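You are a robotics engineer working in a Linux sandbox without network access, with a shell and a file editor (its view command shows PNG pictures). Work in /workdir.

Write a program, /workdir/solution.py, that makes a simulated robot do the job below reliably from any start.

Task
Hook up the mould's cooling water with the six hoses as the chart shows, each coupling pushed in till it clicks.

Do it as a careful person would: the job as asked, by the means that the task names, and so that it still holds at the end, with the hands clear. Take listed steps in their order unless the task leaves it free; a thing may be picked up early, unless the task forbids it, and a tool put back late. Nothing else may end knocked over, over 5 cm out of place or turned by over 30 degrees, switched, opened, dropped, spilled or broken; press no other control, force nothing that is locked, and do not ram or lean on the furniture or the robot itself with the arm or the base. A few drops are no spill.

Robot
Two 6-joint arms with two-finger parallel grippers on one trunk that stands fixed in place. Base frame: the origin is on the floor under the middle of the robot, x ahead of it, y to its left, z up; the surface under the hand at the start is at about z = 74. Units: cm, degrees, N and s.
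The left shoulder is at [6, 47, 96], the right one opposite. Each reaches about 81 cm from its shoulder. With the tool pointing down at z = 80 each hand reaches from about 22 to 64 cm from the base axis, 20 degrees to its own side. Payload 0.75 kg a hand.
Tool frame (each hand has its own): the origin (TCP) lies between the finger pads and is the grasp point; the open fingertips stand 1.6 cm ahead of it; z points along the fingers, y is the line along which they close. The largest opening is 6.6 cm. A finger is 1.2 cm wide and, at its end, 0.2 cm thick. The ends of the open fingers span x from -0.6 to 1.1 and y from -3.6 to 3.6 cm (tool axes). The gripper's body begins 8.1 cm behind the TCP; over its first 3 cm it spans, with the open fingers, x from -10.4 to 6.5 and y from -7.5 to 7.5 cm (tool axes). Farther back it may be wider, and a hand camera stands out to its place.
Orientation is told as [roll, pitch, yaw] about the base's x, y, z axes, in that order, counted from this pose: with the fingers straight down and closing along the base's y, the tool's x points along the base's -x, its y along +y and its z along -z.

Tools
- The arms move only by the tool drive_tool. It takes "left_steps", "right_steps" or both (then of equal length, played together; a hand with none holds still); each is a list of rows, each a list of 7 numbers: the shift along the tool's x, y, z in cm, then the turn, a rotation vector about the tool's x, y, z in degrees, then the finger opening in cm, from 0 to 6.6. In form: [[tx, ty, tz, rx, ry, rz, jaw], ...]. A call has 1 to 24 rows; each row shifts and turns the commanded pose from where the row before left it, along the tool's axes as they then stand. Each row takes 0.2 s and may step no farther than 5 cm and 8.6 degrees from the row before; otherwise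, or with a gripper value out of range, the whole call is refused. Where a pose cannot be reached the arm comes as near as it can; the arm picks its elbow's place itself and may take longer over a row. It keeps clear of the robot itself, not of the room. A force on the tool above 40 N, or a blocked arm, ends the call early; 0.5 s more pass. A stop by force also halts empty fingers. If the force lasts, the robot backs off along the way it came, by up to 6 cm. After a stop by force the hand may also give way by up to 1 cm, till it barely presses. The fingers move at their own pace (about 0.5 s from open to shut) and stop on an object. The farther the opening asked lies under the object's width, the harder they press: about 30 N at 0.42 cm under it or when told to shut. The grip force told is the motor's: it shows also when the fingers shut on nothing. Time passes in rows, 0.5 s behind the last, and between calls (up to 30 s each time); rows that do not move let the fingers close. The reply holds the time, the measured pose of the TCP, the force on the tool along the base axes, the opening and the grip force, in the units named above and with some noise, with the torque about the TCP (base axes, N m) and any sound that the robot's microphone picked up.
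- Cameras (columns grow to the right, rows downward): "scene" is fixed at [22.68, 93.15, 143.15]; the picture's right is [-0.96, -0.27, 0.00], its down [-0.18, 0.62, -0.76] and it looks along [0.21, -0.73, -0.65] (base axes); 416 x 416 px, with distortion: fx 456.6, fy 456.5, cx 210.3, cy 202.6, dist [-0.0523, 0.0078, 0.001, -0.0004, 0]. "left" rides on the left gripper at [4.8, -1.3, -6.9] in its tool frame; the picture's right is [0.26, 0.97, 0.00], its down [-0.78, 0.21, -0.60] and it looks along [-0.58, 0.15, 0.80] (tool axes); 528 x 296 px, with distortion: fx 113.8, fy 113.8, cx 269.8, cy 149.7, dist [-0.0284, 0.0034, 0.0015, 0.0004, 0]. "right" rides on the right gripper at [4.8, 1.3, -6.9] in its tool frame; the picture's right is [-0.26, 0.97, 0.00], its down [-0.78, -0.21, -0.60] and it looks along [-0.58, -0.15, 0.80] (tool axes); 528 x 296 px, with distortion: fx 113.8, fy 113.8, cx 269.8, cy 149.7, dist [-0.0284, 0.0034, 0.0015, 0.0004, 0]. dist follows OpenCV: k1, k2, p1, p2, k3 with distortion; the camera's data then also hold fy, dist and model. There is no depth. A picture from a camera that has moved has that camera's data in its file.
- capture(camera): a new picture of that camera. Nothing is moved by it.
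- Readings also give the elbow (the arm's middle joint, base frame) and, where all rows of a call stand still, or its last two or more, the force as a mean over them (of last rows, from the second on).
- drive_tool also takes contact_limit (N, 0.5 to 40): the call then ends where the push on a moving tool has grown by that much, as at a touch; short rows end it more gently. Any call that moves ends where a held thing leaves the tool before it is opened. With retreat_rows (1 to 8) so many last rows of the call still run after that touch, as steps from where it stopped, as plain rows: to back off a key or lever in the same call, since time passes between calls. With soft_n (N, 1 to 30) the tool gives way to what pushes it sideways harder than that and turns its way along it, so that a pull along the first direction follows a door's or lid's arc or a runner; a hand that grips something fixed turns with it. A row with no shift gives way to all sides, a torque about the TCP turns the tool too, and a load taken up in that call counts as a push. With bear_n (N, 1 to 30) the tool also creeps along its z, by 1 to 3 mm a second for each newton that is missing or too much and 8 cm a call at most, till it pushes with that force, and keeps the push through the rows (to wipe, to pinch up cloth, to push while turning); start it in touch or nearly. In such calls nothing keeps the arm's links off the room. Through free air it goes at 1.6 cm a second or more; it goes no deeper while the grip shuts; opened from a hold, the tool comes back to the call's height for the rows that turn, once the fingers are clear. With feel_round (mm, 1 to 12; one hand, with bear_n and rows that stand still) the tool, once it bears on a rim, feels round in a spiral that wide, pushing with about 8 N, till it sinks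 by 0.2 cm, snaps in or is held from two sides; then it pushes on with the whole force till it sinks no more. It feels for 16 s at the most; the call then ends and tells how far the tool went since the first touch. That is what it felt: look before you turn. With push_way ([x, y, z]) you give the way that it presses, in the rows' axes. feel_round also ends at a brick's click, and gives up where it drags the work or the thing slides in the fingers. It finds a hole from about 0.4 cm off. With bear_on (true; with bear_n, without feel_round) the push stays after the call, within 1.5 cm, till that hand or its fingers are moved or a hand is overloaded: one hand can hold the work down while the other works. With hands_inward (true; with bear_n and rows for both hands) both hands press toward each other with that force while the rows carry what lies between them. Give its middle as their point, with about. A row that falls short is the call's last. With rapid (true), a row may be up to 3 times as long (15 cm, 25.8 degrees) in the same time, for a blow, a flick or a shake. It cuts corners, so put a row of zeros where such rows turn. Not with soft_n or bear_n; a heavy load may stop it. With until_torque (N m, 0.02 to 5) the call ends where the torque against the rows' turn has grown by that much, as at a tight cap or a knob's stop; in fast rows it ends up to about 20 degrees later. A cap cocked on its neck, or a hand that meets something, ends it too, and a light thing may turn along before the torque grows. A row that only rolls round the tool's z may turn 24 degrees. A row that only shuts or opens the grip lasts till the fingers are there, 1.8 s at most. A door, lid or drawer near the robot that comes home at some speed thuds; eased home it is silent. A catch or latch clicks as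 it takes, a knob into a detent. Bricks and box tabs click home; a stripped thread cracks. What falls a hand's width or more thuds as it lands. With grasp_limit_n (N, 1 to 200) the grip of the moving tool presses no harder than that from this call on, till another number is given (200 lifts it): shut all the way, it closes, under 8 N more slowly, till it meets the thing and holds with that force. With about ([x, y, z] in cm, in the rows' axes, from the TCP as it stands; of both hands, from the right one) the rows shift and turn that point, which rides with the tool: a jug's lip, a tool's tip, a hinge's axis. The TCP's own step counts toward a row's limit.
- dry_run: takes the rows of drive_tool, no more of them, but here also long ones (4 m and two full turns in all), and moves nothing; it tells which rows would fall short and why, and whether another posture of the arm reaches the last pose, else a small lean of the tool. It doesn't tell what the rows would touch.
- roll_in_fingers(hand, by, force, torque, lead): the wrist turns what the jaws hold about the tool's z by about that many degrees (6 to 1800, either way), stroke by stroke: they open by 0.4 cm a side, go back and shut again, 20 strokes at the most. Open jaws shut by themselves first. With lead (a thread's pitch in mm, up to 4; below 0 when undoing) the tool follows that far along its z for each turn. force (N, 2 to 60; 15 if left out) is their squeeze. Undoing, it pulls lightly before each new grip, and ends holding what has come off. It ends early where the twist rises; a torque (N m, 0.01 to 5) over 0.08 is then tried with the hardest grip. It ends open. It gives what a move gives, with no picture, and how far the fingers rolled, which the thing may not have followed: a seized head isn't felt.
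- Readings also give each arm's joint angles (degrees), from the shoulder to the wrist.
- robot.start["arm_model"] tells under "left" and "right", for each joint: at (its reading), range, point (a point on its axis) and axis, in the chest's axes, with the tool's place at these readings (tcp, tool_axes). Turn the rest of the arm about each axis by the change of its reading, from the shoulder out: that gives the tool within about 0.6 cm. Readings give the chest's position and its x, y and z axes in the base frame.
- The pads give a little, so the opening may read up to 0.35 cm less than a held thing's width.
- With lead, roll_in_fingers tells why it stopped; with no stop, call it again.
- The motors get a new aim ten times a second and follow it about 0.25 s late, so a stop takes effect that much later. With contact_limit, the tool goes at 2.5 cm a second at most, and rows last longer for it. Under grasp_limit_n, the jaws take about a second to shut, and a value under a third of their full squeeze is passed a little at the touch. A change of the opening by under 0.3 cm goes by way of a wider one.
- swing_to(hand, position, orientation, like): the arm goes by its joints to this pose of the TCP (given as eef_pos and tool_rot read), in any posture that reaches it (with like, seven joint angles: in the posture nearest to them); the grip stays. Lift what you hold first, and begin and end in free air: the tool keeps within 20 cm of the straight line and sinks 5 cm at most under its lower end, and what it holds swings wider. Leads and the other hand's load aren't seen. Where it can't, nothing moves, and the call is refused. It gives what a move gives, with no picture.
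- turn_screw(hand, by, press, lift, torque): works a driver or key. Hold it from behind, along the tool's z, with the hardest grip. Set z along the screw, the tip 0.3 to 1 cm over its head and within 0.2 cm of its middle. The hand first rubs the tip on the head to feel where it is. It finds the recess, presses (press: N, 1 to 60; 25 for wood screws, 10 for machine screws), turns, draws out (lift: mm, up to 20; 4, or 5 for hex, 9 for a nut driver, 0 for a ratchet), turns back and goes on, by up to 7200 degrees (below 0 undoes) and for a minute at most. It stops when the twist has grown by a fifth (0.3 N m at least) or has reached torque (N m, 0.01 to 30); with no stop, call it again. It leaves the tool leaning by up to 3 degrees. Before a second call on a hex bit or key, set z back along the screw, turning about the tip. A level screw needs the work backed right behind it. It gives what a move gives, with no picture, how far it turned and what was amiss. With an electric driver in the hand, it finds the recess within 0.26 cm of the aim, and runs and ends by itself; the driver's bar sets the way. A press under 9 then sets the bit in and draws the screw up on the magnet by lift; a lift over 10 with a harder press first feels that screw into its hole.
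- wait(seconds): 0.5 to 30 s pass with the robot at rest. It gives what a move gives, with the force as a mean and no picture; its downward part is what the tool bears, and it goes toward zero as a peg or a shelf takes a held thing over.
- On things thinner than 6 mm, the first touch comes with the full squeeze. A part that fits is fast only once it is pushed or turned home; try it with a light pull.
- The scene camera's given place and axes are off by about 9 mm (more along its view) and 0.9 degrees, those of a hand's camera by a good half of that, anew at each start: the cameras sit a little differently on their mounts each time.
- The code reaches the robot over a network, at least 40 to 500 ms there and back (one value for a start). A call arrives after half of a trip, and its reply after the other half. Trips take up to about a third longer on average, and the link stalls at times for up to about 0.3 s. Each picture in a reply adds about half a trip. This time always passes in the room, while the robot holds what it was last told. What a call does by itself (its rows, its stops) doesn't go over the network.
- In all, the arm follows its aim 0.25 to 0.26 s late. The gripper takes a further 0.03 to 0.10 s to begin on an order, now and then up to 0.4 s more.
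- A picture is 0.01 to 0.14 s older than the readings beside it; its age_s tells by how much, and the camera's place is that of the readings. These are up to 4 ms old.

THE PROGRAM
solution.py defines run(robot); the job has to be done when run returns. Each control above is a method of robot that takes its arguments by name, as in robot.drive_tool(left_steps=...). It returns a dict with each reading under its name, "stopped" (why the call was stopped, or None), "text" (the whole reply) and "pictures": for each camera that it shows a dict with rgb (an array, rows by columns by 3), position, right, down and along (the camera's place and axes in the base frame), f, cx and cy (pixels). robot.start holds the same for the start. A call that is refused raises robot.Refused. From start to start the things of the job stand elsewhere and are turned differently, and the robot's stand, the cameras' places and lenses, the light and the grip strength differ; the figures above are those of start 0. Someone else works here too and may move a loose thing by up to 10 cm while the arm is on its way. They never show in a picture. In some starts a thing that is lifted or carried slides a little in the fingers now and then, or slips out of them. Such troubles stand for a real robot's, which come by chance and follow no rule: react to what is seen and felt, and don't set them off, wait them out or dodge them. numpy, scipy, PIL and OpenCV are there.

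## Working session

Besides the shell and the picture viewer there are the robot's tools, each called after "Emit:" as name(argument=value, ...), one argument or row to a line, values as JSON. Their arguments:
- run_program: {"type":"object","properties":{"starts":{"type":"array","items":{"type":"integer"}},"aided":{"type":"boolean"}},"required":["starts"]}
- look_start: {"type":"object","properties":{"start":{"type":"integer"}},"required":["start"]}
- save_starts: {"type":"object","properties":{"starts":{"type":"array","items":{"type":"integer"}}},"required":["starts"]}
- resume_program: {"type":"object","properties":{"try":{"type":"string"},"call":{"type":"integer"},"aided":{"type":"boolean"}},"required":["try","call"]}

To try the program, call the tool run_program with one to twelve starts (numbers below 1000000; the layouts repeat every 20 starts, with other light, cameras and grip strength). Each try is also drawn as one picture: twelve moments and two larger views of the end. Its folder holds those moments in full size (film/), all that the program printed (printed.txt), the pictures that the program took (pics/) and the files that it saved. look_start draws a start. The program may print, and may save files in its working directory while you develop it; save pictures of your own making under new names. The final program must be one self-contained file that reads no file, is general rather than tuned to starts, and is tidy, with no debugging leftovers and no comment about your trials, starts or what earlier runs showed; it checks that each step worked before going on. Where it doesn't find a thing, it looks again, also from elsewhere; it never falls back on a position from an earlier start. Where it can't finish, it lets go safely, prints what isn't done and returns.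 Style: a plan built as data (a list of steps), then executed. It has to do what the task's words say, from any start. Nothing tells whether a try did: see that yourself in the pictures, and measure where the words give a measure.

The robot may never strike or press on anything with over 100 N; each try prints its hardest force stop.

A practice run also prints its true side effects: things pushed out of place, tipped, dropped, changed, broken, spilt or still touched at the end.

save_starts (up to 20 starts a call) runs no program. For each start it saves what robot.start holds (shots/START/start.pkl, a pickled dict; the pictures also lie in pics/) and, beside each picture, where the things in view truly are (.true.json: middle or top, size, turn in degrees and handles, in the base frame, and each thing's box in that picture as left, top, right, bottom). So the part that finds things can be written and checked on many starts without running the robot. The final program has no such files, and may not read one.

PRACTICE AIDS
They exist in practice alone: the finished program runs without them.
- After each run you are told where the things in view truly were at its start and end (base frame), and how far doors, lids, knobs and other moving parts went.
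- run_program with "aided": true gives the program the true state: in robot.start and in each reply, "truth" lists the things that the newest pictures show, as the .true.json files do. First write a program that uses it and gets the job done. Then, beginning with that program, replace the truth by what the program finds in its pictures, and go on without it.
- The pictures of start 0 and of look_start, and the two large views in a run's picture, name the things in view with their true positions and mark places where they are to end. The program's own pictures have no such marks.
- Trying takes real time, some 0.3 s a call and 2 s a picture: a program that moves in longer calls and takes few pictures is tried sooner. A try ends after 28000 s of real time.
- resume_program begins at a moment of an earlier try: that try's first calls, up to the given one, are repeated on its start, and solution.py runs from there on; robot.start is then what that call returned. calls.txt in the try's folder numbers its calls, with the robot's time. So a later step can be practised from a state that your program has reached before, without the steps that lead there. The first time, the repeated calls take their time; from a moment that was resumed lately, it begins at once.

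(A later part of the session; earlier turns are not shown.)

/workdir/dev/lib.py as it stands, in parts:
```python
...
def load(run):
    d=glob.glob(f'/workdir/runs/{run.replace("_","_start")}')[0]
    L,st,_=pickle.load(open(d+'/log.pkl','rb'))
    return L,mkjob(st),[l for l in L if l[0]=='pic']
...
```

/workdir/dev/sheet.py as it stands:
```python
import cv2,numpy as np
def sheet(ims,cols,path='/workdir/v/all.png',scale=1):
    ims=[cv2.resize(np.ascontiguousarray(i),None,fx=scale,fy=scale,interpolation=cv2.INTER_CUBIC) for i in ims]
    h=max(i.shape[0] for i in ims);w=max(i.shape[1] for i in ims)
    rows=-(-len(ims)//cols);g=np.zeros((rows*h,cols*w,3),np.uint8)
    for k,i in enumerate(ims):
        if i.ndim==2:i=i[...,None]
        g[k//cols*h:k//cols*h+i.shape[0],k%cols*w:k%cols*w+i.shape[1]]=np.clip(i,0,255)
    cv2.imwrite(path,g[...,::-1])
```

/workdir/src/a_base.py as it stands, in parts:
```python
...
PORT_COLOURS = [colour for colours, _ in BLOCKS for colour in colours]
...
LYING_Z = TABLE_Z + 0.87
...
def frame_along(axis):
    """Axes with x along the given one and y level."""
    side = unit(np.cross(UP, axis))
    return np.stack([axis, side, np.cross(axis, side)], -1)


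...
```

```bash
cd /workdir/dev && cat ed.py lib.py sum.py ins.py push.py; ls /workdir/runs
```

```text
import glob
def rep(a,b,n=1):
    fs=[f for f in glob.glob('/workdir/src/*.py') if a in open(f).read()]
    assert len(fs)==1,(fs,a)
    s=open(fs[0]).read();assert s.count(a)==n,(s.count(a),a)
    open(fs[0],'w').write(s.replace(a,b))
def between(a,b,new):
    fs=[f for f in glob.glob('/workdir/src/*.py') if a in open(f).read()]
    assert len(fs)==1,(fs,a)
    s=open(fs[0]).read();i=s.index(a);j=s.index(b,i+1) if b else len(s)
    open(fs[0],'w').write(s[:i]+new+s[j:])
import glob,pickle,sys,time
sys.path.insert(0,'/workdir/dev')
for f in sorted(glob.glob('/workdir/src/[a-z]_*.py')): exec(compile(open(f).read(),f,'exec'))
from sheet import sheet
LAST['quiet']=1
np.set_printoptions(precision=2,suppress=True,linewidth=200)
def rawview(pic,r,side):
    v=View(pic,np.array(r[side+'_eef_pos']),euler('xyz',r[side+'_tool_rot'])@FINGERS_DOWN,r[side+'_grip_width'])
    v.tp,v.tR,v.w=v.hand_p,v.hand_R,v.width
    return v
def mask(v):
    for s in(-1,1): v.hide(v.tp+finger_corners(v.w,s)@v.tR.T)
def draw(v,cs=(),k=2,box=None,pts=(),text=''):
    im=np.clip(v.rgb*165,0,255);im[v.free==0,1]+=30
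    im=np.clip(cv2.resize(im[::-1,::-1],None,fx=k,fy=k,interpolation=cv2.INTER_CUBIC),0,255).astype(np.uint8)
    px=lambda P:np.round((np.array([527.5,295.5])-v.pixel(P))*k-.5).astype(int)
    for c in cs:
        R=frame_along(c.axis);P=coupling_outline(c.colour,(v.p-c.centre)@R)[0]@R.T+c.centre
        for u in px(P): cv2.circle(im,tuple(map(int,u)),0 if k<3 else 1,(0,255,0),-1)
        cv2.putText(im,f'{c.colour[2]}{c.found:.2f}',tuple(map(int,px(c.centre+4*c.axis))),0,.4,(0,255,255))
    for P in pts:
        for u in px(np.array(P)): cv2.circle(im,tuple(map(int,u)),1,(255,0,255),-1)
    if box: im=im[int(box[0]*k):int(box[1]*k),int(box[2]*k):int(box[3]*k)].copy()
    cv2.putText(im,text,(3,14),0,.5,(0,255,0))
    return im
def truths(T):
    return [(np.array(t['centre']),heading(np.radians(t['yaw']+90),np.radians(t.get('tilt',90)-90))) for t in T if t['name']=='hose coupling']
class FakeRobot: pass
def load(run):
    d=glob.glob(f'/workdir/runs/{run.replace("_","_start")}')[0]
    L,st,_=pickle.load(open(d+'/log.pkl','rb'))
    return L,mkjob(st),[l for l in L if l[0]=='pic']
def mkjob(st):
    job=Job.__new__(Job);job.mouths,job.axes,job.plugged,job.loose=st['mouths'],st['axes'],st['plugged'],[Coupling(*c) for c in st['loose']]
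    job.arms=[Arm.__new__(Arm) for _ in(0,1)]
    for a,d in zip(job.arms,st['arms']): vars(a).update(d)
    return job
def getview(job,l):
    arm=job.arms[l[1]=='right']
    v=arm.correct(View(l[2],*l[3]));v.tp,v.tR=arm.pose(v.joints);v.truth=truths(l[5] or []);v.tag=l[6];v.arm=arm;return v
import sys,re
for run in sys.argv[1:]:
    d='/workdir/runs/'+run.replace('_','_start');print('##',run)
    cur='';looks=0
    for l in open(d+'/notes.txt'):
        t,c,p,rest=l.rstrip().split(' ',3);w=rest.split()
        nums=lambda s:[float(x) for x in re.findall(r'-?\d+\.?\d*',s)]
        if w[0]=='choices': looks+=1
        elif w[0]=='===':
            if cur:print(cur)
            cur=f'{t} {c} {p} L{looks} >{w[2]}';looks=0
        elif w[0]=='grasp':
            cur+=f' {w[2][0]}' if w[2] in('left','right') else f' k{float(w[1]):.1f} p{w[2]}'+(f' r{w[3]}' if w[3]!='0' else '')+(f' s{w[5]}' if w[5]!='-0.70' else '')
        elif w[0] in('hover','near') and w[1]=='None': cur+=f' NO-{w[0]}({p})'
        elif w[0]=='down':
            n=nums(rest)
            if max(map(abs,n[:3]))>.3: cur+=f' down{n[:3]}'
        elif w[0]=='width': cur+=f' w{w[1]}' if abs(float(w[1])-1.66)>.06 else ''
        elif w[0]=='held': n=nums(rest);cur+=f' h{n[4]:.0f}'+(f'?{n[5]:.2f}' if n[5]<.65 else '')
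        elif w[0]=='port': n=nums(rest);cur+=f',?{n[3]:.2f}' if n[3]<.7 else ''
        elif w[0]=='entry' and float(w[1])>2: cur+=f' E{w[1]}'
        elif w[0]=='push':
            n=nums(rest)
            if not cur.endswith('!'): cur=re.sub(r' P\S*$','',cur)+f' P{n[0]:.0f}@{n[1]:.1f}'+('!' if 'True' in rest else '')
        elif w[0]=='regrip': cur+=' RG'+re.search(r' w([\d.]+)',rest).group(1) if ' w' in rest else ' RG'
        elif w[0]=='EXTRA': cur+=f' X{c}<'+re.sub(r'None |the |\W*commanded pose.*','',rest[6:])[:34]+'>'
        elif w[0]=='FAILED': cur+=' FAIL'
        elif w[0].isupper() : cur+=' '+rest[:60]
    print(cur,'L',looks)
import sys,re,numpy as np,pickle
np.set_printoptions(formatter={'float':lambda x:f'{x:5.2f}'})
nums=lambda s:[float(x) for x in re.findall(r'-?\d+\.?\d*',s)]
bad='all' not in sys.argv;E=[]
for run in [a for a in sys.argv[1:] if a!='all']:
    L=[l.rstrip().split(' ',3) for l in open('/workdir/runs/'+run.replace('_','_start')+'/notes.txt')]
    A=[];seat={}
    for t,c,p,r in L:
        w=r.split()
        if w[0]=='===': port=int(w[2])
        if w[0]=='entry':
            if not A or A[-1][3]: A.append([t,p,port,[]])
            A[-1][:3]=t,p,port
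        if w[0] in('lead','enter','push') and 'TIP' in r:
            n=nums(r.split('TIP')[0]);T=nums(r.split('TIP')[1]);f=n.pop(0) if w[0]=='push' else 0
            if abs(T[3])>90: a=np.radians(T[3]);T[0]-=6*np.cos(a);T[1]-=6*np.sin(a);T[2]-=6*np.sin(np.radians(T[4]));T[3]-=180*np.sign(T[3]);T[4]*=-1
            A[-1][3].append((w[0],f,np.array(n[:3]),np.array(T),'True' in r,np.linalg.norm(n[3:6])))
            if len(A[-1][3])>1 and A[-1][3][-2][4]: seat[port]=np.array(T)
    for t,p,port,S in A:
        if port not in seat or not S: continue
        a=np.radians(S[0][3][3]);F=np.array([[np.cos(a),-np.sin(a),0],[np.sin(a),np.cos(a),0],[0,0,1]])
        loc=lambda s:(s[3][:3]-np.r_[seat[port][:2],78.2])@F+[1.4,0,0]
        e=[s for s in S if s[0]=='enter'];ok=any(s[4] for s in S)
        est=np.mean([loc(s)-s[2] for s in S if s[0]=='lead'],0);E.append(np.r_[est,e[0][2]])
        if bad and ok: continue
        print(run,t,p,port,'ok ' if ok else 'BAD','bias',est,'ctl',e[0][2][1:],'true',loc(e[-1]),f'r{e[0][3][4]:.0f}',' '.join(f'{s[1]:.0f}:{loc(s)[0]:.1f}' for s in S if s[0]=='push')[:60],loc(S[-1])[1:],S[-1][3][3:]-[S[0][3][3],0])
print('mean',np.mean(E,0),'sd',np.std(E,0),len(E))
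import sys,re,numpy as np
nums=lambda s:[float(x) for x in re.findall(r'-?\d+\.?\d*',s)]
for run in sys.argv[1:]:
    cur=''
    for l in open('/workdir/runs/'+run.replace('_','_start')+'/notes.txt'):
        t,c,p,r=l.rstrip().split(' ',3);w=r.split()
        if w[0]=='===': port=w[2]
        if w[0]=='grasp' and w[2] in('left','right'): side=w[2][0]
        if w[0]=='push':
            n=nums(r.split('TIP')[0]);T=nums(r.split('TIP')[1]) if 'TIP' in r else [0]*5
            if n[0]>10 and not cur.endswith('!'): cur+=f' | {n[0]:.0f}:{np.linalg.norm(n[4:7]):.0f} {n[1]*10:.0f},{n[2]*10:.0f},{n[3]*10:.0f}'+(f' r{T[4]*(1 if abs(T[3])<90 else -1):.0f}' if int(port)<10 and 'TIP' in r else '')+('!' if 'True' in r else '')
        elif cur:
            if cur.count('|')>1: print(run,port,side,cur.replace('-0','0'))
            cur=''
002_start0
003_start0
003_start27
003_start3
004_start1
004_start10
004_start14
004_start16
004_start18
004_start19
004_start5
004_start7
005_start7
006_start7
007_start7
008_start7
009_start7
010_start7
011_start4
011_start5
011_start6
012_start0
012_start18
012_start4
012_start7
013_start0
013_start18
013_start3
013_start7
014_start0
014_start18
014_start7
015_start0
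015_start18
015_start3
015_start7
```

View /workdir/start0/pics/000_scene.png

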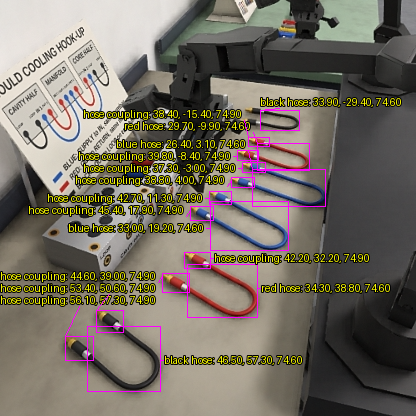

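```bash
cd /workdir/dev && python3 sum.py 015_0 015_7 015_18 015_3 | cut -c1-230
```

```text
## 015_0
48 c25 p10 L1 >5 l k0.0 p10 h11 h11 P23@1.1!
85 c52 p15 L1 >2 l k0.0 p10 h12 h12 P7@0.2 h11 h10 P23@1.5!
131 c88 p22 L1 >6 l k0.1 p15 h13 h13 P7@0.3 h9 h9 P23@1.5!
179 c124 p29 L1 >9 r k0.7 p20 h20 h21 P7@-0.1 h20 h20 P26@1.7!
241 c167 p36 L1 >3 l k0.0 p10 h10 h10 P23@1.1!
276 c193 p41 L1 >4 l k1.9 p10 r-30 down[0.07, 0.36, -0.18] Xc201<stopped in row 17 (left hand): hel> FAIL
297 c206 p44 L1 >4 l k6.2 p5 r12 s0.10 NO-near(p46) FAIL
309 c213 p47 L1 >4 l k6.4 p10 r12 NO-near(p49) FAIL
320 c220 p50 L1 >1 l k0.0 p10 h10 h10 P26@1.2!
358 c248 p55 L1 >0 l k0.0 p10 h8 h8 P7@0.3 h8 h7 P29@1.3 RG1.11 P23@1.2!
420 c298 p63 L1 >8 r k0.7 p15 down[0.02, 0.35, 0.19] h17 h17 P28@1.3!
456 c326 p68 L1 >7 l NO-hover(p69) FAIL
483 c339 p73 L4 >7 r k3.6 p30 r30 w0.00 FAIL
500 c350 p76 L1 >7 r k3.3 p25 r30 s-1.20 w0.00 FAIL
517 c361 p79 L1 >10 r k0.0 p15 h14 h14 P7@0.3 h14 h14 P7@0.3 h14 h13 P7@0.1 FAIL
579 c406 p88 L1 >10 r k0.8 p30 down[-0.24, 0.3, 0.33] h31 h31 P23@1.3!
614 c432 p93 L1 >11 r k0.2 p20 h20 h20 P7@0.2 h20 h20 P23@1.4! L 0
## 015_7
44 c24 p10 L1 >5 r k0.3 p20 h21 h21 P7@0.3 h15 h15 P26@2.1 RG0.02 FAIL
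100 c67 p18 L1 >5 r k0.3 p20 h21,?0.47 h21,?0.40 FAIL
126 c83 p23 L1 >5 r k0.4 p20 s-2.65 w1.10 FAIL
148 c96 p26 L1 >6 r k0.5 p10 s-2.65 w0.00 FAIL
168 c107 p29 L1 >9 r k0.0 p10 h2 h1 P26@2.2 RG1.12 P26@1.9!
219 c146 p35 L1 >6 r k0.1 p15 down[0.22, 0.03, 0.66] h17 h16 P23@2.8 Xc167<stopped in row 1 (right hand): hel> RG0.0 FAIL
259 c177 p41 L1 >6 r k0.1 p15 s0.10 down[-0.13, -0.11, -0.42] h15 h15 P26@1.7!
297 c205 p46 L1 >3 l k0.3 p20 h21 h20 P26@2.1!
341 c237 p53 L3 >4 r k1.3 p25 r6 h18 h18 P7@0.3 h17 h17 P23@2.4 Xc268<stopped in row 1 (right hand): hel> RG0.01 FAIL
392 c278 p61 L1 >4 r k1.2 p25 r6 s0.10 h24 h24 P26@1.5!
431 c307 p66 L1 >1 l k0.0 p10 h10 h10 P26@2.2!
468 c334 p71 L1 >0 l k0.0 p10 h-6 E2.77 h-7 E3.20 P23@1.2 Xc358<stopped in row 1 (left hand): forc> P26@1.2 h-3 E3.64 h-2 E3.10 P14@0.3 h-3 E4.13 h-3 E3.98 P7@0.2 FAIL
533 c385 p80 L1 >0 l k0.0 p10 h-4 E2.72 h-4 E3.56 P23@1.2 Xc407<stopped in row 1 (left hand): forc> P26@1.1 h-2 E4.95 h-1 E4.97 P7@0.3 h-2 E5.54 FAIL
584 c425 p88 L1 >0 l k0.0 p10 h-3 h-4 P23@1.4 Xc446<stopped in row 1 (left hand): forc> P26@1.4 RG1.22 P19@1.4!
632 c462 p94 L1 >8 r k0.0 p10 down[0.44, 0.18, 0.05] h11 h11 P26@1.9!
668 c490 p99 L1 >7 r k0.4 p15 down[0.19, 0.43, 1.4] w0.00 FAIL
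685 c502 p102 L1 >7 r NO-hover(p103) FAIL
693 c507 p104 L1 >7 r NO-hover(p105) FAIL
702 c512 p106 L1 >10 r k0.0 p10 h11 h10 P28@2.2 RG1.11 P26@1.5!
750 c552 p112 L1 >11 r k0.2 p20 h4 h4 P26@2.0 RG1.13 P23@1.4! L 0
## 015_18
50 c24 p10 L1 >6 l k0.8 p20 h21 h21 P26@1.5!
101 c54 p15 L1 >9 r k0.2 p15 s-1.20 h10 h10 P7@0.2 h4 h4 P26@2.0!
170 c96 p22 L1 >5 l k0.4 p20 h19 h19 P23@1.4!
215 c125 p27 L1 >2 l k0.4 p25 h25 h25 P14@0.5 h24 h24 P23@1.3!
275 c166 p34 L1 >3 l k0.0 p10 h12 h13 P28@2.0!
319 c197 p40 L2 >4 l k0.1 p15 down[0.03, -0.41, 0.86] w0.82 FAIL Xc209<['heard: thud']>
360 c220 p48 L6 >4 l k1.7 p25 r-20 NO-near(p50) FAIL
384 c235 p55 L5 >4 l k3.8 p20 r-20 s-2.65 NO-near(p57) FAIL
398 c242 p58 L1 >1 l k0.0 p10 h9 h10 P23@1.3!
437 c268 p63 L1 >0 l k0.0 p10 h8 h8 P29@1.6!
484 c300 p68 L1 >8 r k0.2 p15 h18 h17 P23@1.3!
525 c328 p73 L1 >7 r k1.1 p25 h-20,?0.00 E142.39 FAIL
556 c344 p77 L1 >7 r k1.9 p20 r12 down[0.28, -0.16, -0.32] h22?0.47,?0.14 FAIL
585 c359 p81 L1 >7 r k8.3 p30 r30 s-2.65 w0.00 FAIL
606 c371 p84 L1 >10 r k0.0 p10 h9 h10 P29@1.7!
651 c402 p89 L1 >11 r k0.2 p20 h21 h22 P26@1.3! L 0
## 015_3
46 c24 p10 L1 >6 r k0.4 p15 h17 h17 P14@0.5 h15 h15 P28@2.2 RG1.12 P28@1.9 Xc74<stopped in row 1 (right hand): for> P29@1.9 FAIL
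122 c83 p20 L3 >6 r k0.6 p20 h21,?0.44 h22,?0.38 FAIL
163 c105 p27 L3 >6 l k0.9 p20 NO-near(p29) FAIL
183 c115 p31 L2 >5 l k1.9 p5 NO-near(p33) FAIL
203 c126 p36 L3 >2 l k0.2 p10 down[0.19, -1.6, -0.19] w0.00 FAIL
222 c138 p39 L1 >5 l k0.5 p20 down[0.5, -1.61, 1.57] w0.01 FAIL
241 c150 p42 L1 >3 l k0.0 p10 Xc157<stopped in row 5 (left hand): forc> h11,?0.00 h11,?0.49 P7@-0.3 h11 h11 P7@0.3 h11 h11 P7@-0.5 FAIL
317 c202 p53 L3 >3 l k0.0 p10 h12 h13 P23@1.6!
356 c230 p58 L1 >4 l k0.4 p15 h16 h17 P7@0.2 h14 h15 P28@1.7!
411 c271 p65 L1 >1 l k0.0 p10 h9 h10 P7@0.2 h10 h10 P28@2.2 RG1.1 P19@1.6!
479 c323 p73 L1 >0 l k0.0 p10 h-5 E3.87 h-6 E4.37 P7@0.3 h-6?0.62 E4.84 h-5 E4.26 P26@1.3 Xc358<stopped in row 1 (left hand): forc> P28@1.3 h-5 E4.33 h-3 E3.38 P7@0.3 FAIL
548 c376 p82 L1 >0 l k0.0 p10 h-3 E2.86 h-2 E2.79 P26@1.2 Xc398<stopped in row 1 (left hand): forc> P28@1.2 h-1 E2.83 h-1 E2.23 P28@1.8 Xc414<stopped in row 1 (left hand): forc> P29@1.8 RG1.13 P23@1.7!
617 c431 p90 L1 >8 r k0.0 p15 h17 h19 P7@0.2 h14 h15 P7@0.2 h14 h15 P7@-0.0 FAIL
680 c476 p99 L1 >8 r k0.0 p15 down[0.45, 0.41, 0.27] h17 h18 P23@1.2!
717 c503 p104 L1 >7 r k0.4 p25 s-2.65 down[-0.09, 0.13, 0.73] w1.11 Xc511<stopped in row 6 (right hand): hel> FAIL
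737 c516 p107 L1 >7 r k0.1 p15 s-1.20 h13 h13 P7@0.3 h12 h12 P28@2.2 RG1.12 P26@2.0!
802 c567 p115 L1 >10 r k0.0 p15 h15 h15?0.64 P26@1.6!
838 c594 p120 L1 >11 r k0.1 p15 h-2 h-1 P28@1.8! L 0
```

```bash
cd /workdir/dev && python3 push.py 015_0 015_7 015_18 015_3 | cut -c1-200
```

```text
015_0 5 l  | 14:20 6,0,0 r2 | 19:25 8,0,0 r1 | 23:21 11,0,0 r1!
015_0 2 l  | 14:13 8,0,0 r-1 | 19:23 11,0,0 r-1 | 23:25 15,0,0 r-2!
015_0 6 l  | 14:13 10,1,0 r0 | 19:28 11,1,-1 r0 | 23:26 15,1,0 r-1!
015_0 9 r  | 14:10 11,0,-1 r0 | 19:21 13,0,-1 r0 | 23:24 13,0,-1 r0 | 26:23 17,0,0 r-1!
015_0 3 l  | 14:18 6,0,1 r-1 | 19:26 8,0,1 r-1 | 23:20 11,0,2 r-2!
015_0 1 l  | 14:16 6,0,0 r-1 | 19:23 8,0,0 r-2 | 23:30 9,0,0 r-2 | 26:27 12,0,1 r-3!
015_0 0 l  | 14:13 5,0,-1 r-3 | 19:17 8,0,2 r-6 | 23:28 11,0,2 r-7 | 26:35 11,0,1 r-7 | 28:35 13,0,1 r-6 | 29:34 13,0,1 r-6
015_0 0 l  | 14:16 8,0,-1 r1 | 19:23 9,0,0 r0 | 23:20 12,0,2 r-1!
015_0 8 r  | 14:20 7,0,1 r0 | 19:24 9,0,1 r0 | 23:28 9,0,1 r0 | 26:29 9,0,1 r0 | 28:30 13,0,2 r-1!
015_0 10 r  | 14:12 7,0,0 | 19:18 9,1,0 | 23:17 13,0,1!
015_0 11 r  | 14:9 9,0,-1 | 19:18 11,0,-1 | 23:16 14,0,-1!
015_7 5 r  | 14:19 8,-1,0 r-2 | 19:27 11,-1,1 r-4 | 23:31 14,-1,1 r-4 | 26:28 21,-2,3 r-3
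015_7 9 r  | 14:18 8,-1,1 r0 | 19:25 10,-1,1 r1 | 23:25 15,-1,3 r2 | 26:26 22,-1,5 r2
015_7 9 r  | 14:21 8,0,0 r-3 | 19:19 11,-1,3 r-1 | 23:27 15,-1,4 r-1 | 26:31 18,-1,4 r0!
015_7 6 r  | 14:22 8,-1,0 r-1 | 19:24 13,-2,3 r3 | 23:19 28,-8,10 r-4
015_7 6 r  | 14:17 8,0,1 r1 | 19:28 11,-1,2 r2 | 23:27 14,-1,2 r2 | 26:35 17,0,2 r1!
015_7 3 l  | 14:19 6,0,-1 r3 | 19:26 9,1,0 r1 | 23:28 14,1,3 r-2 | 26:29 21,1,4 r-2!
015_7 4 r  | 14:17 10,-2,2 r-4 | 19:27 14,-2,3 r-5 | 23:15 24,-6,7 r4
015_7 4 r  | 14:24 6,0,0 r2 | 19:30 8,0,0 r1 | 23:30 11,-1,1 r-1 | 26:32 15,-1,2 r-1!
015_7 1 l  | 14:17 8,1,-1 r-2 | 19:21 12,1,0 r-3 | 23:29 17,1,2 r-3 | 26:30 22,1,2 r-3!
015_7 0 l  | 14:14 8,1,0 r-1 | 19:28 10,1,1 r-3 | 23:39 12,1,1 r-3
015_7 0 l  | 14:22 7,1,1 r-2 | 19:29 9,0,1 r-3 | 23:37 12,0,2 r-3
015_7 0 l  | 14:20 8,1,0 r-2 | 19:27 10,1,1 r-4 | 23:33 14,1,2 r-4
015_7 0 l  | 14:27 9,2,1 r0 | 19:22 14,2,4 r-2!
015_7 8 r  | 14:15 5,0,0 r2 | 19:24 9,0,1 r0 | 23:24 13,0,3 r-2 | 26:27 19,0,3 r-2!
015_7 10 r  | 14:13 8,0,1 | 19:23 10,0,2 | 23:26 12,0,2 | 26:26 15,0,3 | 28:26 22,0,4
015_7 10 r  | 14:13 9,0,0 | 19:20 10,0,0 | 23:21 12,-1,2 | 26:32 15,-1,3!
015_7 11 r  | 14:13 8,0,1 | 19:24 11,0,1 | 23:25 15,0,2 | 26:29 20,0,3
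015_7 11 r  | 14:24 9,0,0 | 19:20 10,-1,0 | 23:20 14,-1,2!
015_18 6 l  | 14:19 7,1,0 r2 | 19:25 9,1,0 r0 | 23:24 12,2,1 r-1 | 26:29 15,2,1 r-1!
015_18 9 r  | 14:14 9,-1,1 r-1 | 19:26 12,0,2 r-2 | 23:29 15,0,2 r-2 | 26:26 20,0,2 r-2!
015_18 5 l  | 14:16 7,1,0 r2 | 19:27 9,1,-1 r2 | 23:27 14,2,0 r1!
015_18 2 l  | 14:11 8,2,1 r-2 | 19:22 10,2,1 r-2 | 23:21 13,2,1 r-2!
015_18 3 l  | 14:20 7,1,3 r-3 | 19:29 9,1,3 r-3 | 23:28 11,1,3 r-4 | 26:30 16,1,4 r-5 | 28:35 20,1,4 r-4!
015_18 1 l  | 14:15 8,1,0 r-2 | 19:24 10,1,0 r-2 | 23:23 13,1,0 r-3!
015_18 0 l  | 14:15 6,0,0 r-2 | 19:20 9,1,2 r-4 | 23:26 10,1,2 r-4 | 26:32 11,1,1 r-4 | 28:26 14,1,1 r-4 | 29:30 16,1,1 r-3!
015_18 8 r  | 14:19 7,0,0 r1 | 19:27 9,0,1 r0 | 23:23 13,0,2 r-1!
015_18 10 r  | 14:14 6,0,0 | 19:24 9,0,1 | 23:28 10,1,1 | 26:33 12,1,2 | 28:31 15,1,2 | 29:29 17,1,2!
015_18 11 r  | 14:10 6,0,0 | 19:20 8,0,1 | 23:27 10,0,1 | 26:23 13,0,2!
015_3 6 r  | 14:13 8,0,-2 r2 | 19:25 11,0,1 r-2 | 23:28 12,0,1 r-3 | 26:30 16,0,2 r-3 | 28:28 22,-1,3 r-2
015_3 6 r  | 14:14 18,-2,1 r1 | 19:27 19,0,3 r-2 | 23:28 19,0,3 r-2 | 26:37 19,0,3 r-2 | 28:39 19,0,3 r-1
015_3 3 l  | 14:14 8,2,0 r0 | 19:26 10,1,0 r-1 | 23:26 16,2,1 r-2!
015_3 4 l  | 14:8 8,2,1 r-3 | 19:24 11,2,1 r-3 | 23:30 12,1,1 r-3 | 26:24 15,1,1 r-3 | 28:33 17,1,0 r-2!
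015_3 1 l  | 14:13 10,1,0 r-5 | 19:24 12,1,0 r-5 | 23:25 14,1,0 r-4 | 26:26 16,1,0 r-4 | 28:25 22,1,1 r-4
015_3 1 l  | 14:20 14,1,-1 r1 | 19:18 16,1,0 r0!
015_3 0 l  | 14:8 8,1,0 r-2 | 19:22 11,1,0 r-4 | 23:30 13,1,0 r-3 | 26:37 13,1,0 r-3
015_3 0 l  | 14:14 7,0,-1 r0 | 19:21 9,0,0 r0 | 23:21 12,0,1 r-2 | 26:38 12,1,1 r-2
015_3 0 l  | 14:11 7,0,-1 r-2 | 19:19 10,0,1 r-5 | 23:23 11,0,1 r-6 | 26:26 15,0,3 r-6 | 28:35 18,1,3 r-6
015_3 0 l  | 14:19 11,1,0 r1 | 19:19 12,1,2 r0 | 23:23 17,2,4 r-2!
015_3 8 r  | 14:17 7,-1,0 r0 | 19:26 9,0,0 r-1 | 23:24 12,0,2 r-3!
015_3 7 r  | 14:11 6,-1,-2 r0 | 19:21 10,-2,1 r-4 | 23:29 12,-1,1 r-4 | 26:29 15,-1,2 r-4 | 28:30 22,-1,2 r-3
015_3 7 r  | 14:23 10,0,-1 r1 | 19:25 13,0,0 r0 | 23:26 16,0,2 r-1 | 26:32 20,-1,2 r-1!
015_3 10 r  | 14:12 7,0,1 | 19:23 9,0,1 | 23:25 11,0,2 | 26:27 16,0,2!
015_3 11 r  | 14:9 6,0,-1 | 19:21 9,0,0 | 23:25 10,0,0 | 26:27 12,0,1 | 28:28 18,0,2!
```

```bash
cd /workdir/dev && cat > t20.py <<'E'
from lib import *
L,job,P=load('015_3')
c=0
for l in L:
    if l[0] in('move','pic'): c+=1
    if l[0]=='move':
        r=l[5]
        if r.get('heard') or r['stopped']: print(c,l[6],r.get('heard'),'|',r['stopped'],'|',[x for x in r['text'].split('\n') if not x.startswith(('t:','left','right','chest'))][:3] if c in(74,157) else '')
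        if 128<c<175 or 60<c<80: print('   ',c,l[1][0],l[6],np.degrees(l[2][-1]-l[4]),r[l[1]+'_eef_pos'],r[l[1]+'_wrist_force'])
    if c>180:break
print(list(r.keys()))
E
python3 t20.py | cut -c1-420; sed -n '/^203/,/^26[0-9]/p' ../runs/015_start3/notes.txt | grep -v doubt | cut -c1-170
```

```text
    61 r press [-3.59 -0.47 -1.   -1.99 -0.43 -0.28] [51.33, -2.69, 79.45] [-26.9, -7.5, -1.5]
62 grip snap | None | 
    62 r grip [-0.06 -0.75  0.09  0.23  0.03 -0.47] [51.4, -2.69, 79.45] [6.6, 6.0, 2.5]
    63 r grip [-0.1  -0.68 -0.08  0.21  0.12 -0.41] [51.41, -2.67, 79.44] [-2.0, -2.8, -1.0]
    64 r move [ 0.07 -2.05  0.77 -0.04 -0.45 -0.21] [47.13, -2.5, 79.18] [9.4, 10.6, -3.2]
    66 r move [-0.33  0.44 -0.06  0.03 -0.42 -0.32] [48.37, -2.69, 79.91] [-9.5, -9.6, 1.2]
    67 r grip [-0.14 -0.87  0.29  0.14 -0.22 -0.62] [48.37, -2.7, 79.92] [5.7, 4.7, 0.4]
    68 r press [-0.98 -0.09 -0.11 -0.46 -0.38 -0.45] [48.68, -2.92, 79.92] [-1.0, 2.3, 0.7]
    69 r press [-1.89  0.13 -0.99 -0.87 -0.33 -0.22] [48.94, -3.02, 80.02] [-13.3, -5.0, 0.2]
    70 r press [-2.67  0.3  -1.4  -1.59 -0.3  -0.2 ] [49.06, -2.83, 80.22] [-24.6, -10.9, 0.3]
    71 r press [-3.2   0.09 -1.3  -2.16 -0.87 -0.18] [49.09, -2.8, 80.21] [-26.9, -6.7, 1.2]
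    72 r press [-3.59 -0.13 -1.08 -2.45 -1.4  -0.02] [49.1, -2.79, 80.21] [-35.0, -11.5, 0.8]
    73 r press [-3.84 -0.15 -1.25 -2.67 -1.34 -0.1 ] [49.1, -2.78, 80.2] [-37.1, -12.7, 1.1]
74 press None | stopped in row 1 (right hand): the force on the tool passed its limit at 40 N (the readings are from after the stop); the commanded pose is now the measured one | ['stops so far: 1, the hardest at 40 N', 'stopped in row 1 (right hand): the force on the tool passed its limit at 40 N (the readings are from after the stop); the commanded pose is now the measured one']
    74 r press [-4.02 -0.38 -0.81 -2.83 -2.06 -0.07] [49.02, -2.76, 80.19] [-5.0, -4.4, -0.9]
    75 r grip [-0.14 -0.85  0.25  0.06 -0.19 -0.37] [49.0, -2.76, 80.2] [-5.3, -4.6, -2.8]
    76 r grip [-0.13 -0.87  0.28  0.05  0.29 -0.39] [49.1, -2.64, 80.26] [7.5, 9.5, -1.0]
    77 r move [ 0.19 -1.45 -0.81  0.22  0.84 -0.08] [48.39, -3.31, 88.24] [1.1, 0.3, -5.1]
    78 r move [-0.05 -0.47 -0.98  0.67  1.28 -0.25] [29.65, -6.91, 100.34] [5.3, 9.6, 0.6]
    129 l move [ 0.18 -3.53  3.27  1.13  5.26 -1.42] [42.41, 9.18, 76.73] [-4.5, 4.3, 3.8]
    131 l move [ 0.44 -5.53  3.5   1.19  6.26 -1.46] [42.48, 9.96, 75.93] [6.9, -7.2, -3.4]
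    132 l move [ 0.33 -5.73  3.44  1.98  6.49 -2.08] [42.21, 10.07, 75.93] [7.5, -6.7, -2.6]
    133 l move [ 0.24 -4.52  3.83  1.56  5.94 -1.56] [42.23, 9.86, 75.94] [-0.3, 0.3, 1.2]
    134 l grip [ 0.37 -3.48  3.44  1.45  4.83 -1.34] [43.31, 8.42, 75.89] [-7.8, 9.0, 7.5]
    135 l grip [ 0.24 -3.14  3.28  1.67  4.67 -1.37] [44.31, 6.98, 76.14] [-9.8, 9.4, 7.9]
    136 l move [ 0.01 -3.32 -2.23  1.83  8.37 -2.13] [43.53, 6.5, 87.38] [0.5, -0.1, -5.0]
    137 l move [-0.03  0.62 -8.43  1.42 12.   -1.07] [30.99, 11.98, 99.26] [2.9, -4.6, -0.5]
    139 l move [ 0.26 -2.77  2.93  2.5   4.67 -2.31] [42.9, 0.67, 81.87] [-1.6, 3.7, 2.1]
    141 l move [ 0.21 -3.54  4.42  1.74  3.64 -1.49] [44.74, -0.33, 79.27] [-7.5, 10.4, 1.8]
    143 l move [ 0.5  -5.11  4.97  2.18  4.05 -1.66] [44.66, 0.56, 77.81] [7.7, -11.2, 0.8]
    144 l move [ 0.63 -5.11  4.71  2.36  4.62 -1.6 ] [44.59, 0.62, 77.82] [4.5, -6.5, -0.5]
    145 l move [ 0.3  -2.25  6.59  2.6   3.34 -1.2 ] [44.7, -0.14, 77.79] [-3.8, 2.5, 18.7]
    146 l grip [ 0.43 -4.32  3.53  2.31  4.46 -2.13] [45.06, -0.61, 77.77] [-4.4, 7.5, -0.3]
    147 l grip [ 0.33 -3.84  3.71  1.89  3.85 -1.35] [45.27, -1.19, 78.29] [-6.1, 7.3, 1.5]
    148 l move [ 0.14 -2.24 -3.59  2.48  8.03 -3.36] [43.61, -1.16, 88.8] [0.0, 0.1, -5.0]
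    149 l move [ 0.14 -0.68 -7.16  0.87 12.84 -0.53] [28.32, 20.01, 97.18] [5.0, -6.2, -0.4]
    151 l move [ 0.14 -4.58  0.77  1.88  9.74 -2.31] [36.5, 21.07, 79.82] [-0.1, 0.7, 3.6]
    153 l move [ 0.11 -4.12  2.41  0.23  8.09 -0.63] [38.84, 20.28, 77.48] [-2.9, 1.5, 14.6]
    155 l move [ 0.35 -5.23  2.45  1.87  8.45 -2.18] [39.38, 20.58, 77.21] [2.1, -1.5, 3.2]
    156 l move [ 0.33 -5.56  2.53  2.15  9.01 -2.83] [38.76, 21.16, 76.92] [1.6, -0.5, 0.4]
157 move None | stopped in row 5 (left hand): the force on the tool passed its limit at 40 N (the readings are from after the stop); the commanded pose is now the measured one | ['stops so far: 2, the hardest at 40 N', 'stopped in row 5 (left hand): the force on the tool passed its limit at 40 N (the readings are from after the stop); the commanded pose is now the measured one']
    157 l move [ 0.02 -2.9   3.03  1.63  5.33 -2.11] [38.58, 21.34, 75.81] [0.3, 1.0, 4.9]
    158 l grip [-0.05 -0.56 -0.5  -0.28  0.68 -0.3 ] [36.71, 22.81, 77.44] [3.9, -3.9, -6.2]
    159 l move [-0.22  1.44 -0.15  0.12 -0.49 -0.21] [40.61, 15.07, 82.79] [0.8, -1.7, 2.7]
    161 l move [-0.21  1.52 -1.31 -0.22  0.37  0.07] [44.88, 13.07, 81.76] [-7.9, 6.9, 0.4]
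    163 l move [-0.2   1.44 -0.34 -0.36 -0.26 -0.32] [45.56, 15.0, 80.08] [1.6, -1.8, 2.8]
    164 l move [-0.19  1.3  -0.92 -0.2  -0.29 -0.44] [47.35, 14.19, 80.73] [-3.9, 3.7, 1.3]
    165 l move [-0.1   1.33 -0.88 -0.18 -0.22 -0.11] [47.52, 14.49, 80.07] [-3.4, 3.6, 1.2]
    166 l move [-0.04  1.24 -0.83 -0.2  -0.43  0.03] [47.8, 14.48, 79.7] [-7.7, 6.9, 0.8]
    167 l move [-0.1   1.41 -1.02 -0.19 -0.03 -0.13] [47.93, 14.41, 79.38] [-2.7, 1.7, 1.5]
    168 l move [-0.18  1.31 -1.15 -0.07 -0.24 -0.11] [47.98, 14.46, 79.01] [-8.0, 5.5, 2.3]
    169 l move [-0.2   1.33 -1.07 -0.24 -0.35 -0.15] [48.49, 14.4, 79.02] [-7.2, 5.9, 1.9]
    170 l press [-0.27  0.21 -0.58 -0.11 -0.04 -0.06] [48.52, 14.74, 78.56] [5.9, -4.4, -0.8]
    171 l move [ 0.19 -1.12 -0.1  -0.41 -0.23  0.18] [43.69, 12.91, 79.32] [8.5, -8.1, -4.2]
    173 l move [-0.24  1.28 -1.11  0.14  0.31 -0.5 ] [44.93, 13.4, 79.07] [-6.0, 5.0, 0.8]
['stopped', 'text', 't', 'left_eef_pos', 'left_tool_rot', 'left_wrist_force', 'left_moment', 'left_grip_width', 'left_grip_force', 'left_joint angles', 'left_elbow', 'right_eef_pos', 'right_tool_rot', 'right_wrist_force', 'right_moment', 'right_grip_width', 'right_grip_force', 'right_joint angles', 'right_elbow', "left joints allow a turn about the tool's z of", 'chest position', 'chest axes', 'stops so far', 'truth'
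203 c126 p36 choices [((-1.5), u(40.27 11.38 77.19 y27 r-5 f0.65), 2), ((0.4), u(41.03 12.81 76.05 y133 r44 f0.66), 5)]
203 c126 p36 === plug 2 u(40.27 11.38 77.19 y27 r-5 f0.65)
203 c126 p36 grasp 0.08 left 10 0
207 c128 p37 hover u(41.92 12.15 74.78 y27 r-1 f0.78) TRUE u(42.40 12.10 74.90 y26 r0 f1.00)
207 c128 p37 grasp 0.25 10 0 spot -0.70
209 c130 p38 near u(41.82 12.34 74.99 y27 r-3 f0.50) TRUE u(42.40 12.40 74.90 y25 r0 f1.00)
214 c133 p38 down [ 0.19 -1.6  -0.19] [-0.3  0.3  1.2]
216 c134 p38 width 0.00 [-7.8  9.   7.5] 14.90
217 c135 p38 FAILED 2
222 c138 p39 choices [((1.1), u(40.43 13.51 76.35 y24 r-7 f0.68), 2), ((-0.7), u(44.83 2.41 74.96 y8 r-1 f0.53), 5)]
222 c138 p39 === plug 5 u(44.83 2.41 74.96 y8 r-1 f0.53)
222 c138 p39 grasp 0.50 left 20 0
226 c140 p40 hover u(44.82 2.39 74.99 y10 r-3 f0.81) TRUE u(45.30 2.30 74.90 y8 r0 f1.00)
226 c140 p40 grasp 0.47 20 0 spot -0.70
228 c142 p41 near u(44.85 2.44 74.94 y10 r-3 f0.67) TRUE u(45.30 2.30 74.90 y8 r0 f1.00)
234 c145 p41 down [ 0.5  -1.61  1.57] [-3.8  2.5 18.7]
235 c146 p41 width 0.01 [-4.4  7.5 -0.3] 16.50
236 c147 p41 FAILED 5
241 c150 p42 choices [((-5.0), d(38.97 22.27 74.55 y7 r-3 f0.79), 3), ((-3.5), d(39.60 15.25 74.99 y6 r-3 f0.72), 4)]
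241 c150 p42 === plug 3 d(38.97 22.27 74.55 y7 r-3 f0.79)
241 c150 p42 grasp 0.08 left 10 0
245 c152 p43 hover d(38.74 22.13 75.00 y7 r-4 f0.91) TRUE u(39.40 22.20 74.90 y6 r0 f1.00)
245 c152 p43 grasp 0.02 10 0 spot -0.70
247 c154 p44 near d(39.05 22.16 74.80 y7 r-2 f0.77) TRUE u(39.50 22.10 74.90 y6 r0 f1.00)
252 c157 p44 EXTRA stopped in row 5 (left hand): the force on the tool passed its limit at 40 N (the readings are from after the stop); the commanded pose is now the meas
252 c157 p44 down [-0.08  0.09 -0.1 ] [0.3 1.  4.9]
254 c158 p44 width 1.68 [ 3.9 -3.9 -6.2] 21.40
258 c160 p45 held [-1.11  0.03  0.92] [ 0.7  11.23] 0.87 d(41.53 16.13 81.81 y12 r-10 f1.00) TRUE u(42.10 16.10 81.70 y11 r-8 f1.00)
258 c160 p45 port [0. 0. 0.] 0.00 [52.98 15.23 78.2 ]
258 c160 p45 entry 0.00
261 c162 p46 held [-1.18  0.03  0.92] [ 0.9  10.85] 0.88 d(46.00 14.23 80.86 y13 r-3 f1.00) TRUE u(46.50 14.10 80.80 y12 r-1 f1.00)
```

```bash
cd /workdir/dev && cat > t20.py <<'E'
from lib import *
L,job,P=load('015_3')
c=0
for l in L:
    if l[0] in('move','pic'): c+=1
    if l[0]=='move' and c<130 and l[1]=='left':
        r=l[5];a=job.arms[0]
        print('   ',c,l[6],len(l[2]),np.degrees(l[2][-1]-l[4]),r[l[1]+'_eef_pos'],np.degrees(l[4]).round(), 'minj3',np.degrees(l[2][:,2].min()).round(), 'j5',np.degrees(l[2][:,4].min()).round(),np.degrees(l[2][:,4].max()).round())
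E
python3 t20.py | cut -c1-420
```

```text
    2 move 9 [ 0.19 -0.64  0.34 -0.4  -0.42  0.25] [34.87, 38.16, 100.31] [ 18. -12. 115.  -1.  73.  18.] minj3 81.0 j5 73.0 85.0
    4 move 12 [ 0.07  0.8  -0.81  0.22  0.49  0.06] [30.97, 11.97, 99.59] [56. 13. 85. -4. 80. 57.] minj3 84.0 j5 73.0 80.0
    6 move 9 [-0.03  0.77 -0.7   0.25 -0.34  0.04] [39.96, 5.91, 93.03] [ 62.  27.  85. -39.  56.  80.] minj3 84.0 j5 56.0 80.0
    8 move 7 [-0.11  0.63  0.18 -0.05 -0.52  0.02] [44.86, 12.09, 88.76] [ 56.  26. 102. -69.  43. 106.] minj3 85.0 j5 42.0 56.0
    10 move 8 [-0.22 -1.26  0.26  0.51 -0.31 -0.88] [44.01, 25.83, 89.84] [ 42.   9. 126. -76.  29. 106.] minj3 102.0 j5 29.0 42.0
    12 move 12 [ 0.49 -0.32 -0.79 -0.64  0.7   0.38] [27.91, 46.77, 105.32] [ -1. -27. 118.   1.  89.  -1.] minj3 117.0 j5 28.0 89.0
    101 move 14 [ 0.24  0.44 -0.5   0.4   0.19  0.19] [26.97, 11.42, 99.79] [61.  9. 90. -4. 78. 65.] minj3 90.0 j5 76.0 89.0
    103 move 14 [ 0.87 -0.39 -0.82 -0.69  0.84  0.73] [28.62, 46.87, 105.09] [  0. -27. 118.   0.  87.   2.] minj3 90.0 j5 76.0 88.0
    107 move 20 [ 0.15  0.13  1.13  0.4  -0.51  0.27] [39.98, 7.94, 86.38] [ 53.  49.  52.  -9.  92. 155.] minj3 49.0 j5 74.0 96.0
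    109 move 7 [ 0.02 -0.92  1.26  0.33 -0.65 -0.34] [41.46, 8.23, 82.4] [ 48.  44.  67.  -2.  70. 152.] minj3 58.0 j5 69.0 85.0
    111 move 6 [ 0.13 -2.37  0.51  0.39 -0.39 -0.2 ] [41.65, 8.32, 87.51] [ 48.  42.  62.  -2.  79. 151.] minj3 62.0 j5 70.0 79.0
    112 move 18 [ 0.09 -1.63  0.5   0.47  0.3  -0.54] [31.68, 11.31, 100.03] [56. 13. 84. -4. 78. 59.] minj3 65.0 j5 77.0 79.0
    114 move 6 [-0.25 -1.09  0.3   0.57 -0.04 -0.75] [27.69, 20.1, 100.35] [ 53.  -5. 107.  -4.  73.  56.] minj3 93.0 j5 73.0 76.0
    116 move 21 [ 0.06 -0.21  1.73  0.41 -0.99  0.17] [42.33, 10.46, 83.94] [ 49.  48.  58.  -9.  84. 150.] minj3 55.0 j5 73.0 92.0
    118 move 8 [ 0.13 -2.74  3.56  0.46 -1.79  0.46] [42.67, 10.37, 78.72] [ 49.  70.  28. -11. 106. 160.] minj3 24.0 j5 84.0 110.0
    120 move 7 [ 0.3  -1.03 -4.61 -0.44  8.19 -1.6 ] [43.44, 8.5, 86.8] [ 49.  68.  14. -11. 115. 159.] minj3 10.0 j5 105.0 124.0
    121 move 20 [-0.28 -0.58 -6.85  1.62 11.1  -1.71] [32.63, 12.11, 97.12] [55. 11. 94. -5. 66. 58.] minj3 15.0 j5 77.0 116.0
    123 move 7 [-0.04 -1.26 -6.98  0.9  13.04 -0.72] [28.81, 21.12, 96.41] [ 50.  -5. 116.  -3.  61.  53.] minj3 93.0 j5 68.0 74.0
    125 move 9 [-0.22  2.64 -8.92  2.42 11.56 -1.17] [28.4, 3.2, 98.3] [65. 21. 76. -6. 74. 69.] minj3 67.0 j5 64.0 86.0
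    127 move 11 [ 0.33 -2.35  0.41  1.59  7.42 -1.44] [39.71, 7.99, 83.18] [ 52.  36.  83. -10.  54.  87.] minj3 74.0 j5 62.0 77.0
    129 move 7 [ 0.18 -3.53  3.27  1.13  5.26 -1.42] [42.41, 9.18, 76.73] [ 49.  44.  80. -10.  49.  84.] minj3 83.0 j5 54.0 58.0
```

```bash
cd /workdir/dev && cat > land.py <<'E'
from lib import *
import re
# where the free end lay when the second end was sought (first-port axes: depth, aside, up, yaw, rise)
for run in sys.argv[1:]:
    if '_' not in run: continue
    L,job,P=load(run);mate={0:1,2:5,3:4,7:8,6:9,10:11};mate.update({v:k for k,v in mate.items()})
    done=set();out={}
    for i,l in enumerate(L):
        if l[0]=='note' and l[1].startswith('=== plug'):
            port=int(l[1].split()[2]);st=L[i+1][2]
            if mate[port] in st['plugged'] and port not in done:
                done.add(port);s=l[1]
                for m in L[i+1:i+14]:
                    if m[0]=='note' and m[1].startswith('hover') and 'None' not in m[1]: s=m[1];break
                n=[float(x) for x in re.findall(r'-?\d+\.?\d*',s.split('(')[1])]
                f=mate[port];F=frame_along(job.axes[f]);sg=np.sign((job.mouths[port]-job.mouths[f])@F[:,1]);F[:,1]*=sg
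                c=np.array(n[:3]);d=(c-job.mouths[f])@F
                yaw=((n[3]-np.degrees(np.arctan2(F[1,0],F[0,0]))+180)%360-180)*sg
                nb=port+(1 if port>f else -1);g=''
                if nb in st['plugged']: g=' nb%.1f'%(-(c-job.mouths[nb])@frame_along(job.axes[nb])[:,1]*sg)
                out.setdefault(PORT_COLOURS[port],[]).append(f'{f}>{port} [{d[0]:.1f} {d[1]:.1f} {c[2]-LYING_Z:.1f}] y{yaw:.0f} r{n[4]:.0f}{g} face{-(c-job.mouths[port])@job.axes[port]:.1f}')
    for k,v in out.items():
        if k in sys.argv or 'all' in sys.argv: print(run,k,' | '.join(v))
E
python3 land.py all 015_0 015_7 015_18 015_3 014_0 014_18 014_7
```

```text
015_0 blue 5>2 [-3.8 10.4 0.3] y16 r-3 face6.2 | 6>9 [-5.7 12.5 0.3] y29 r-3 face8.1
015_0 red 3>4 [-7.3 -5.9 3.8] y-75 r9 nb17.9 face3.8 | 8>7 [-7.8 5.6 -1.3] y-45 r49 nb4.3 face1.2
015_0 black 1>0 [-3.6 7.9 1.2] y8 r-10 face3.6 | 10>11 [-3.3 8.1 0.4] y9 r-9 face3.3
015_7 blue 9>6 [-8.5 14.3 0.1] y39 r-2 face12.1
015_7 red 3>4 [-2.2 7.1 0.4] y-0 r-10 face7.3 | 8>7 [-5.1 8.7 -0.1] y8 r-8 nb1.7 face8.8
015_7 black 1>0 [-2.9 8.2 0.1] y8 r-4 face2.9 | 10>11 [-3.2 8.1 0.1] y10 r-4 face3.2
015_18 blue 6>9 [-6.4 13.3 0.6] y32 r-5 face4.9 | 5>2 [-7.1 12.6 0.1] y32 r-1 face2.7
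015_18 red 3>4 [-9.3 -4.4 -0.2] y-50 r-5 nb17.4 face13.1 | 8>7 [-13.2 -4.7 1.7] y-117 r-17 nb15.6 face14.9
015_18 black 1>0 [-3.4 8.3 0.5] y8 r-10 face3.4 | 10>11 [-3.3 7.8 0.4] y10 r-6 face3.3
015_3 red 3>4 [-5.5 8.7 0.3] y16 r-4 face3.3 | 8>7 [-1.8 3.9 0.4] y-16 r-10 face2.6
015_3 black 1>0 [-3.1 8.0 0.2] y10 r-5 face3.1 | 10>11 [-4.2 7.5 1.4] y11 r-14 face4.2
014_0 blue 5>2 [-3.6 10.4 0.2] y16 r-1 face6.0 | 6>9 [-6.8 13.5 0.4] y34 r-4 face8.6
014_18 blue 6>9 [-6.1 13.0 0.6] y31 r-3 face4.6 | 5>2 [-7.4 12.1 0.3] y33 r-3 face2.8
014_7 blue 5>2 [-6.8 13.0 0.2] y32 r-2 face2.5 | 6>9 [-7.0 -19.0 0.3] y-35 r-3 face4.1
```

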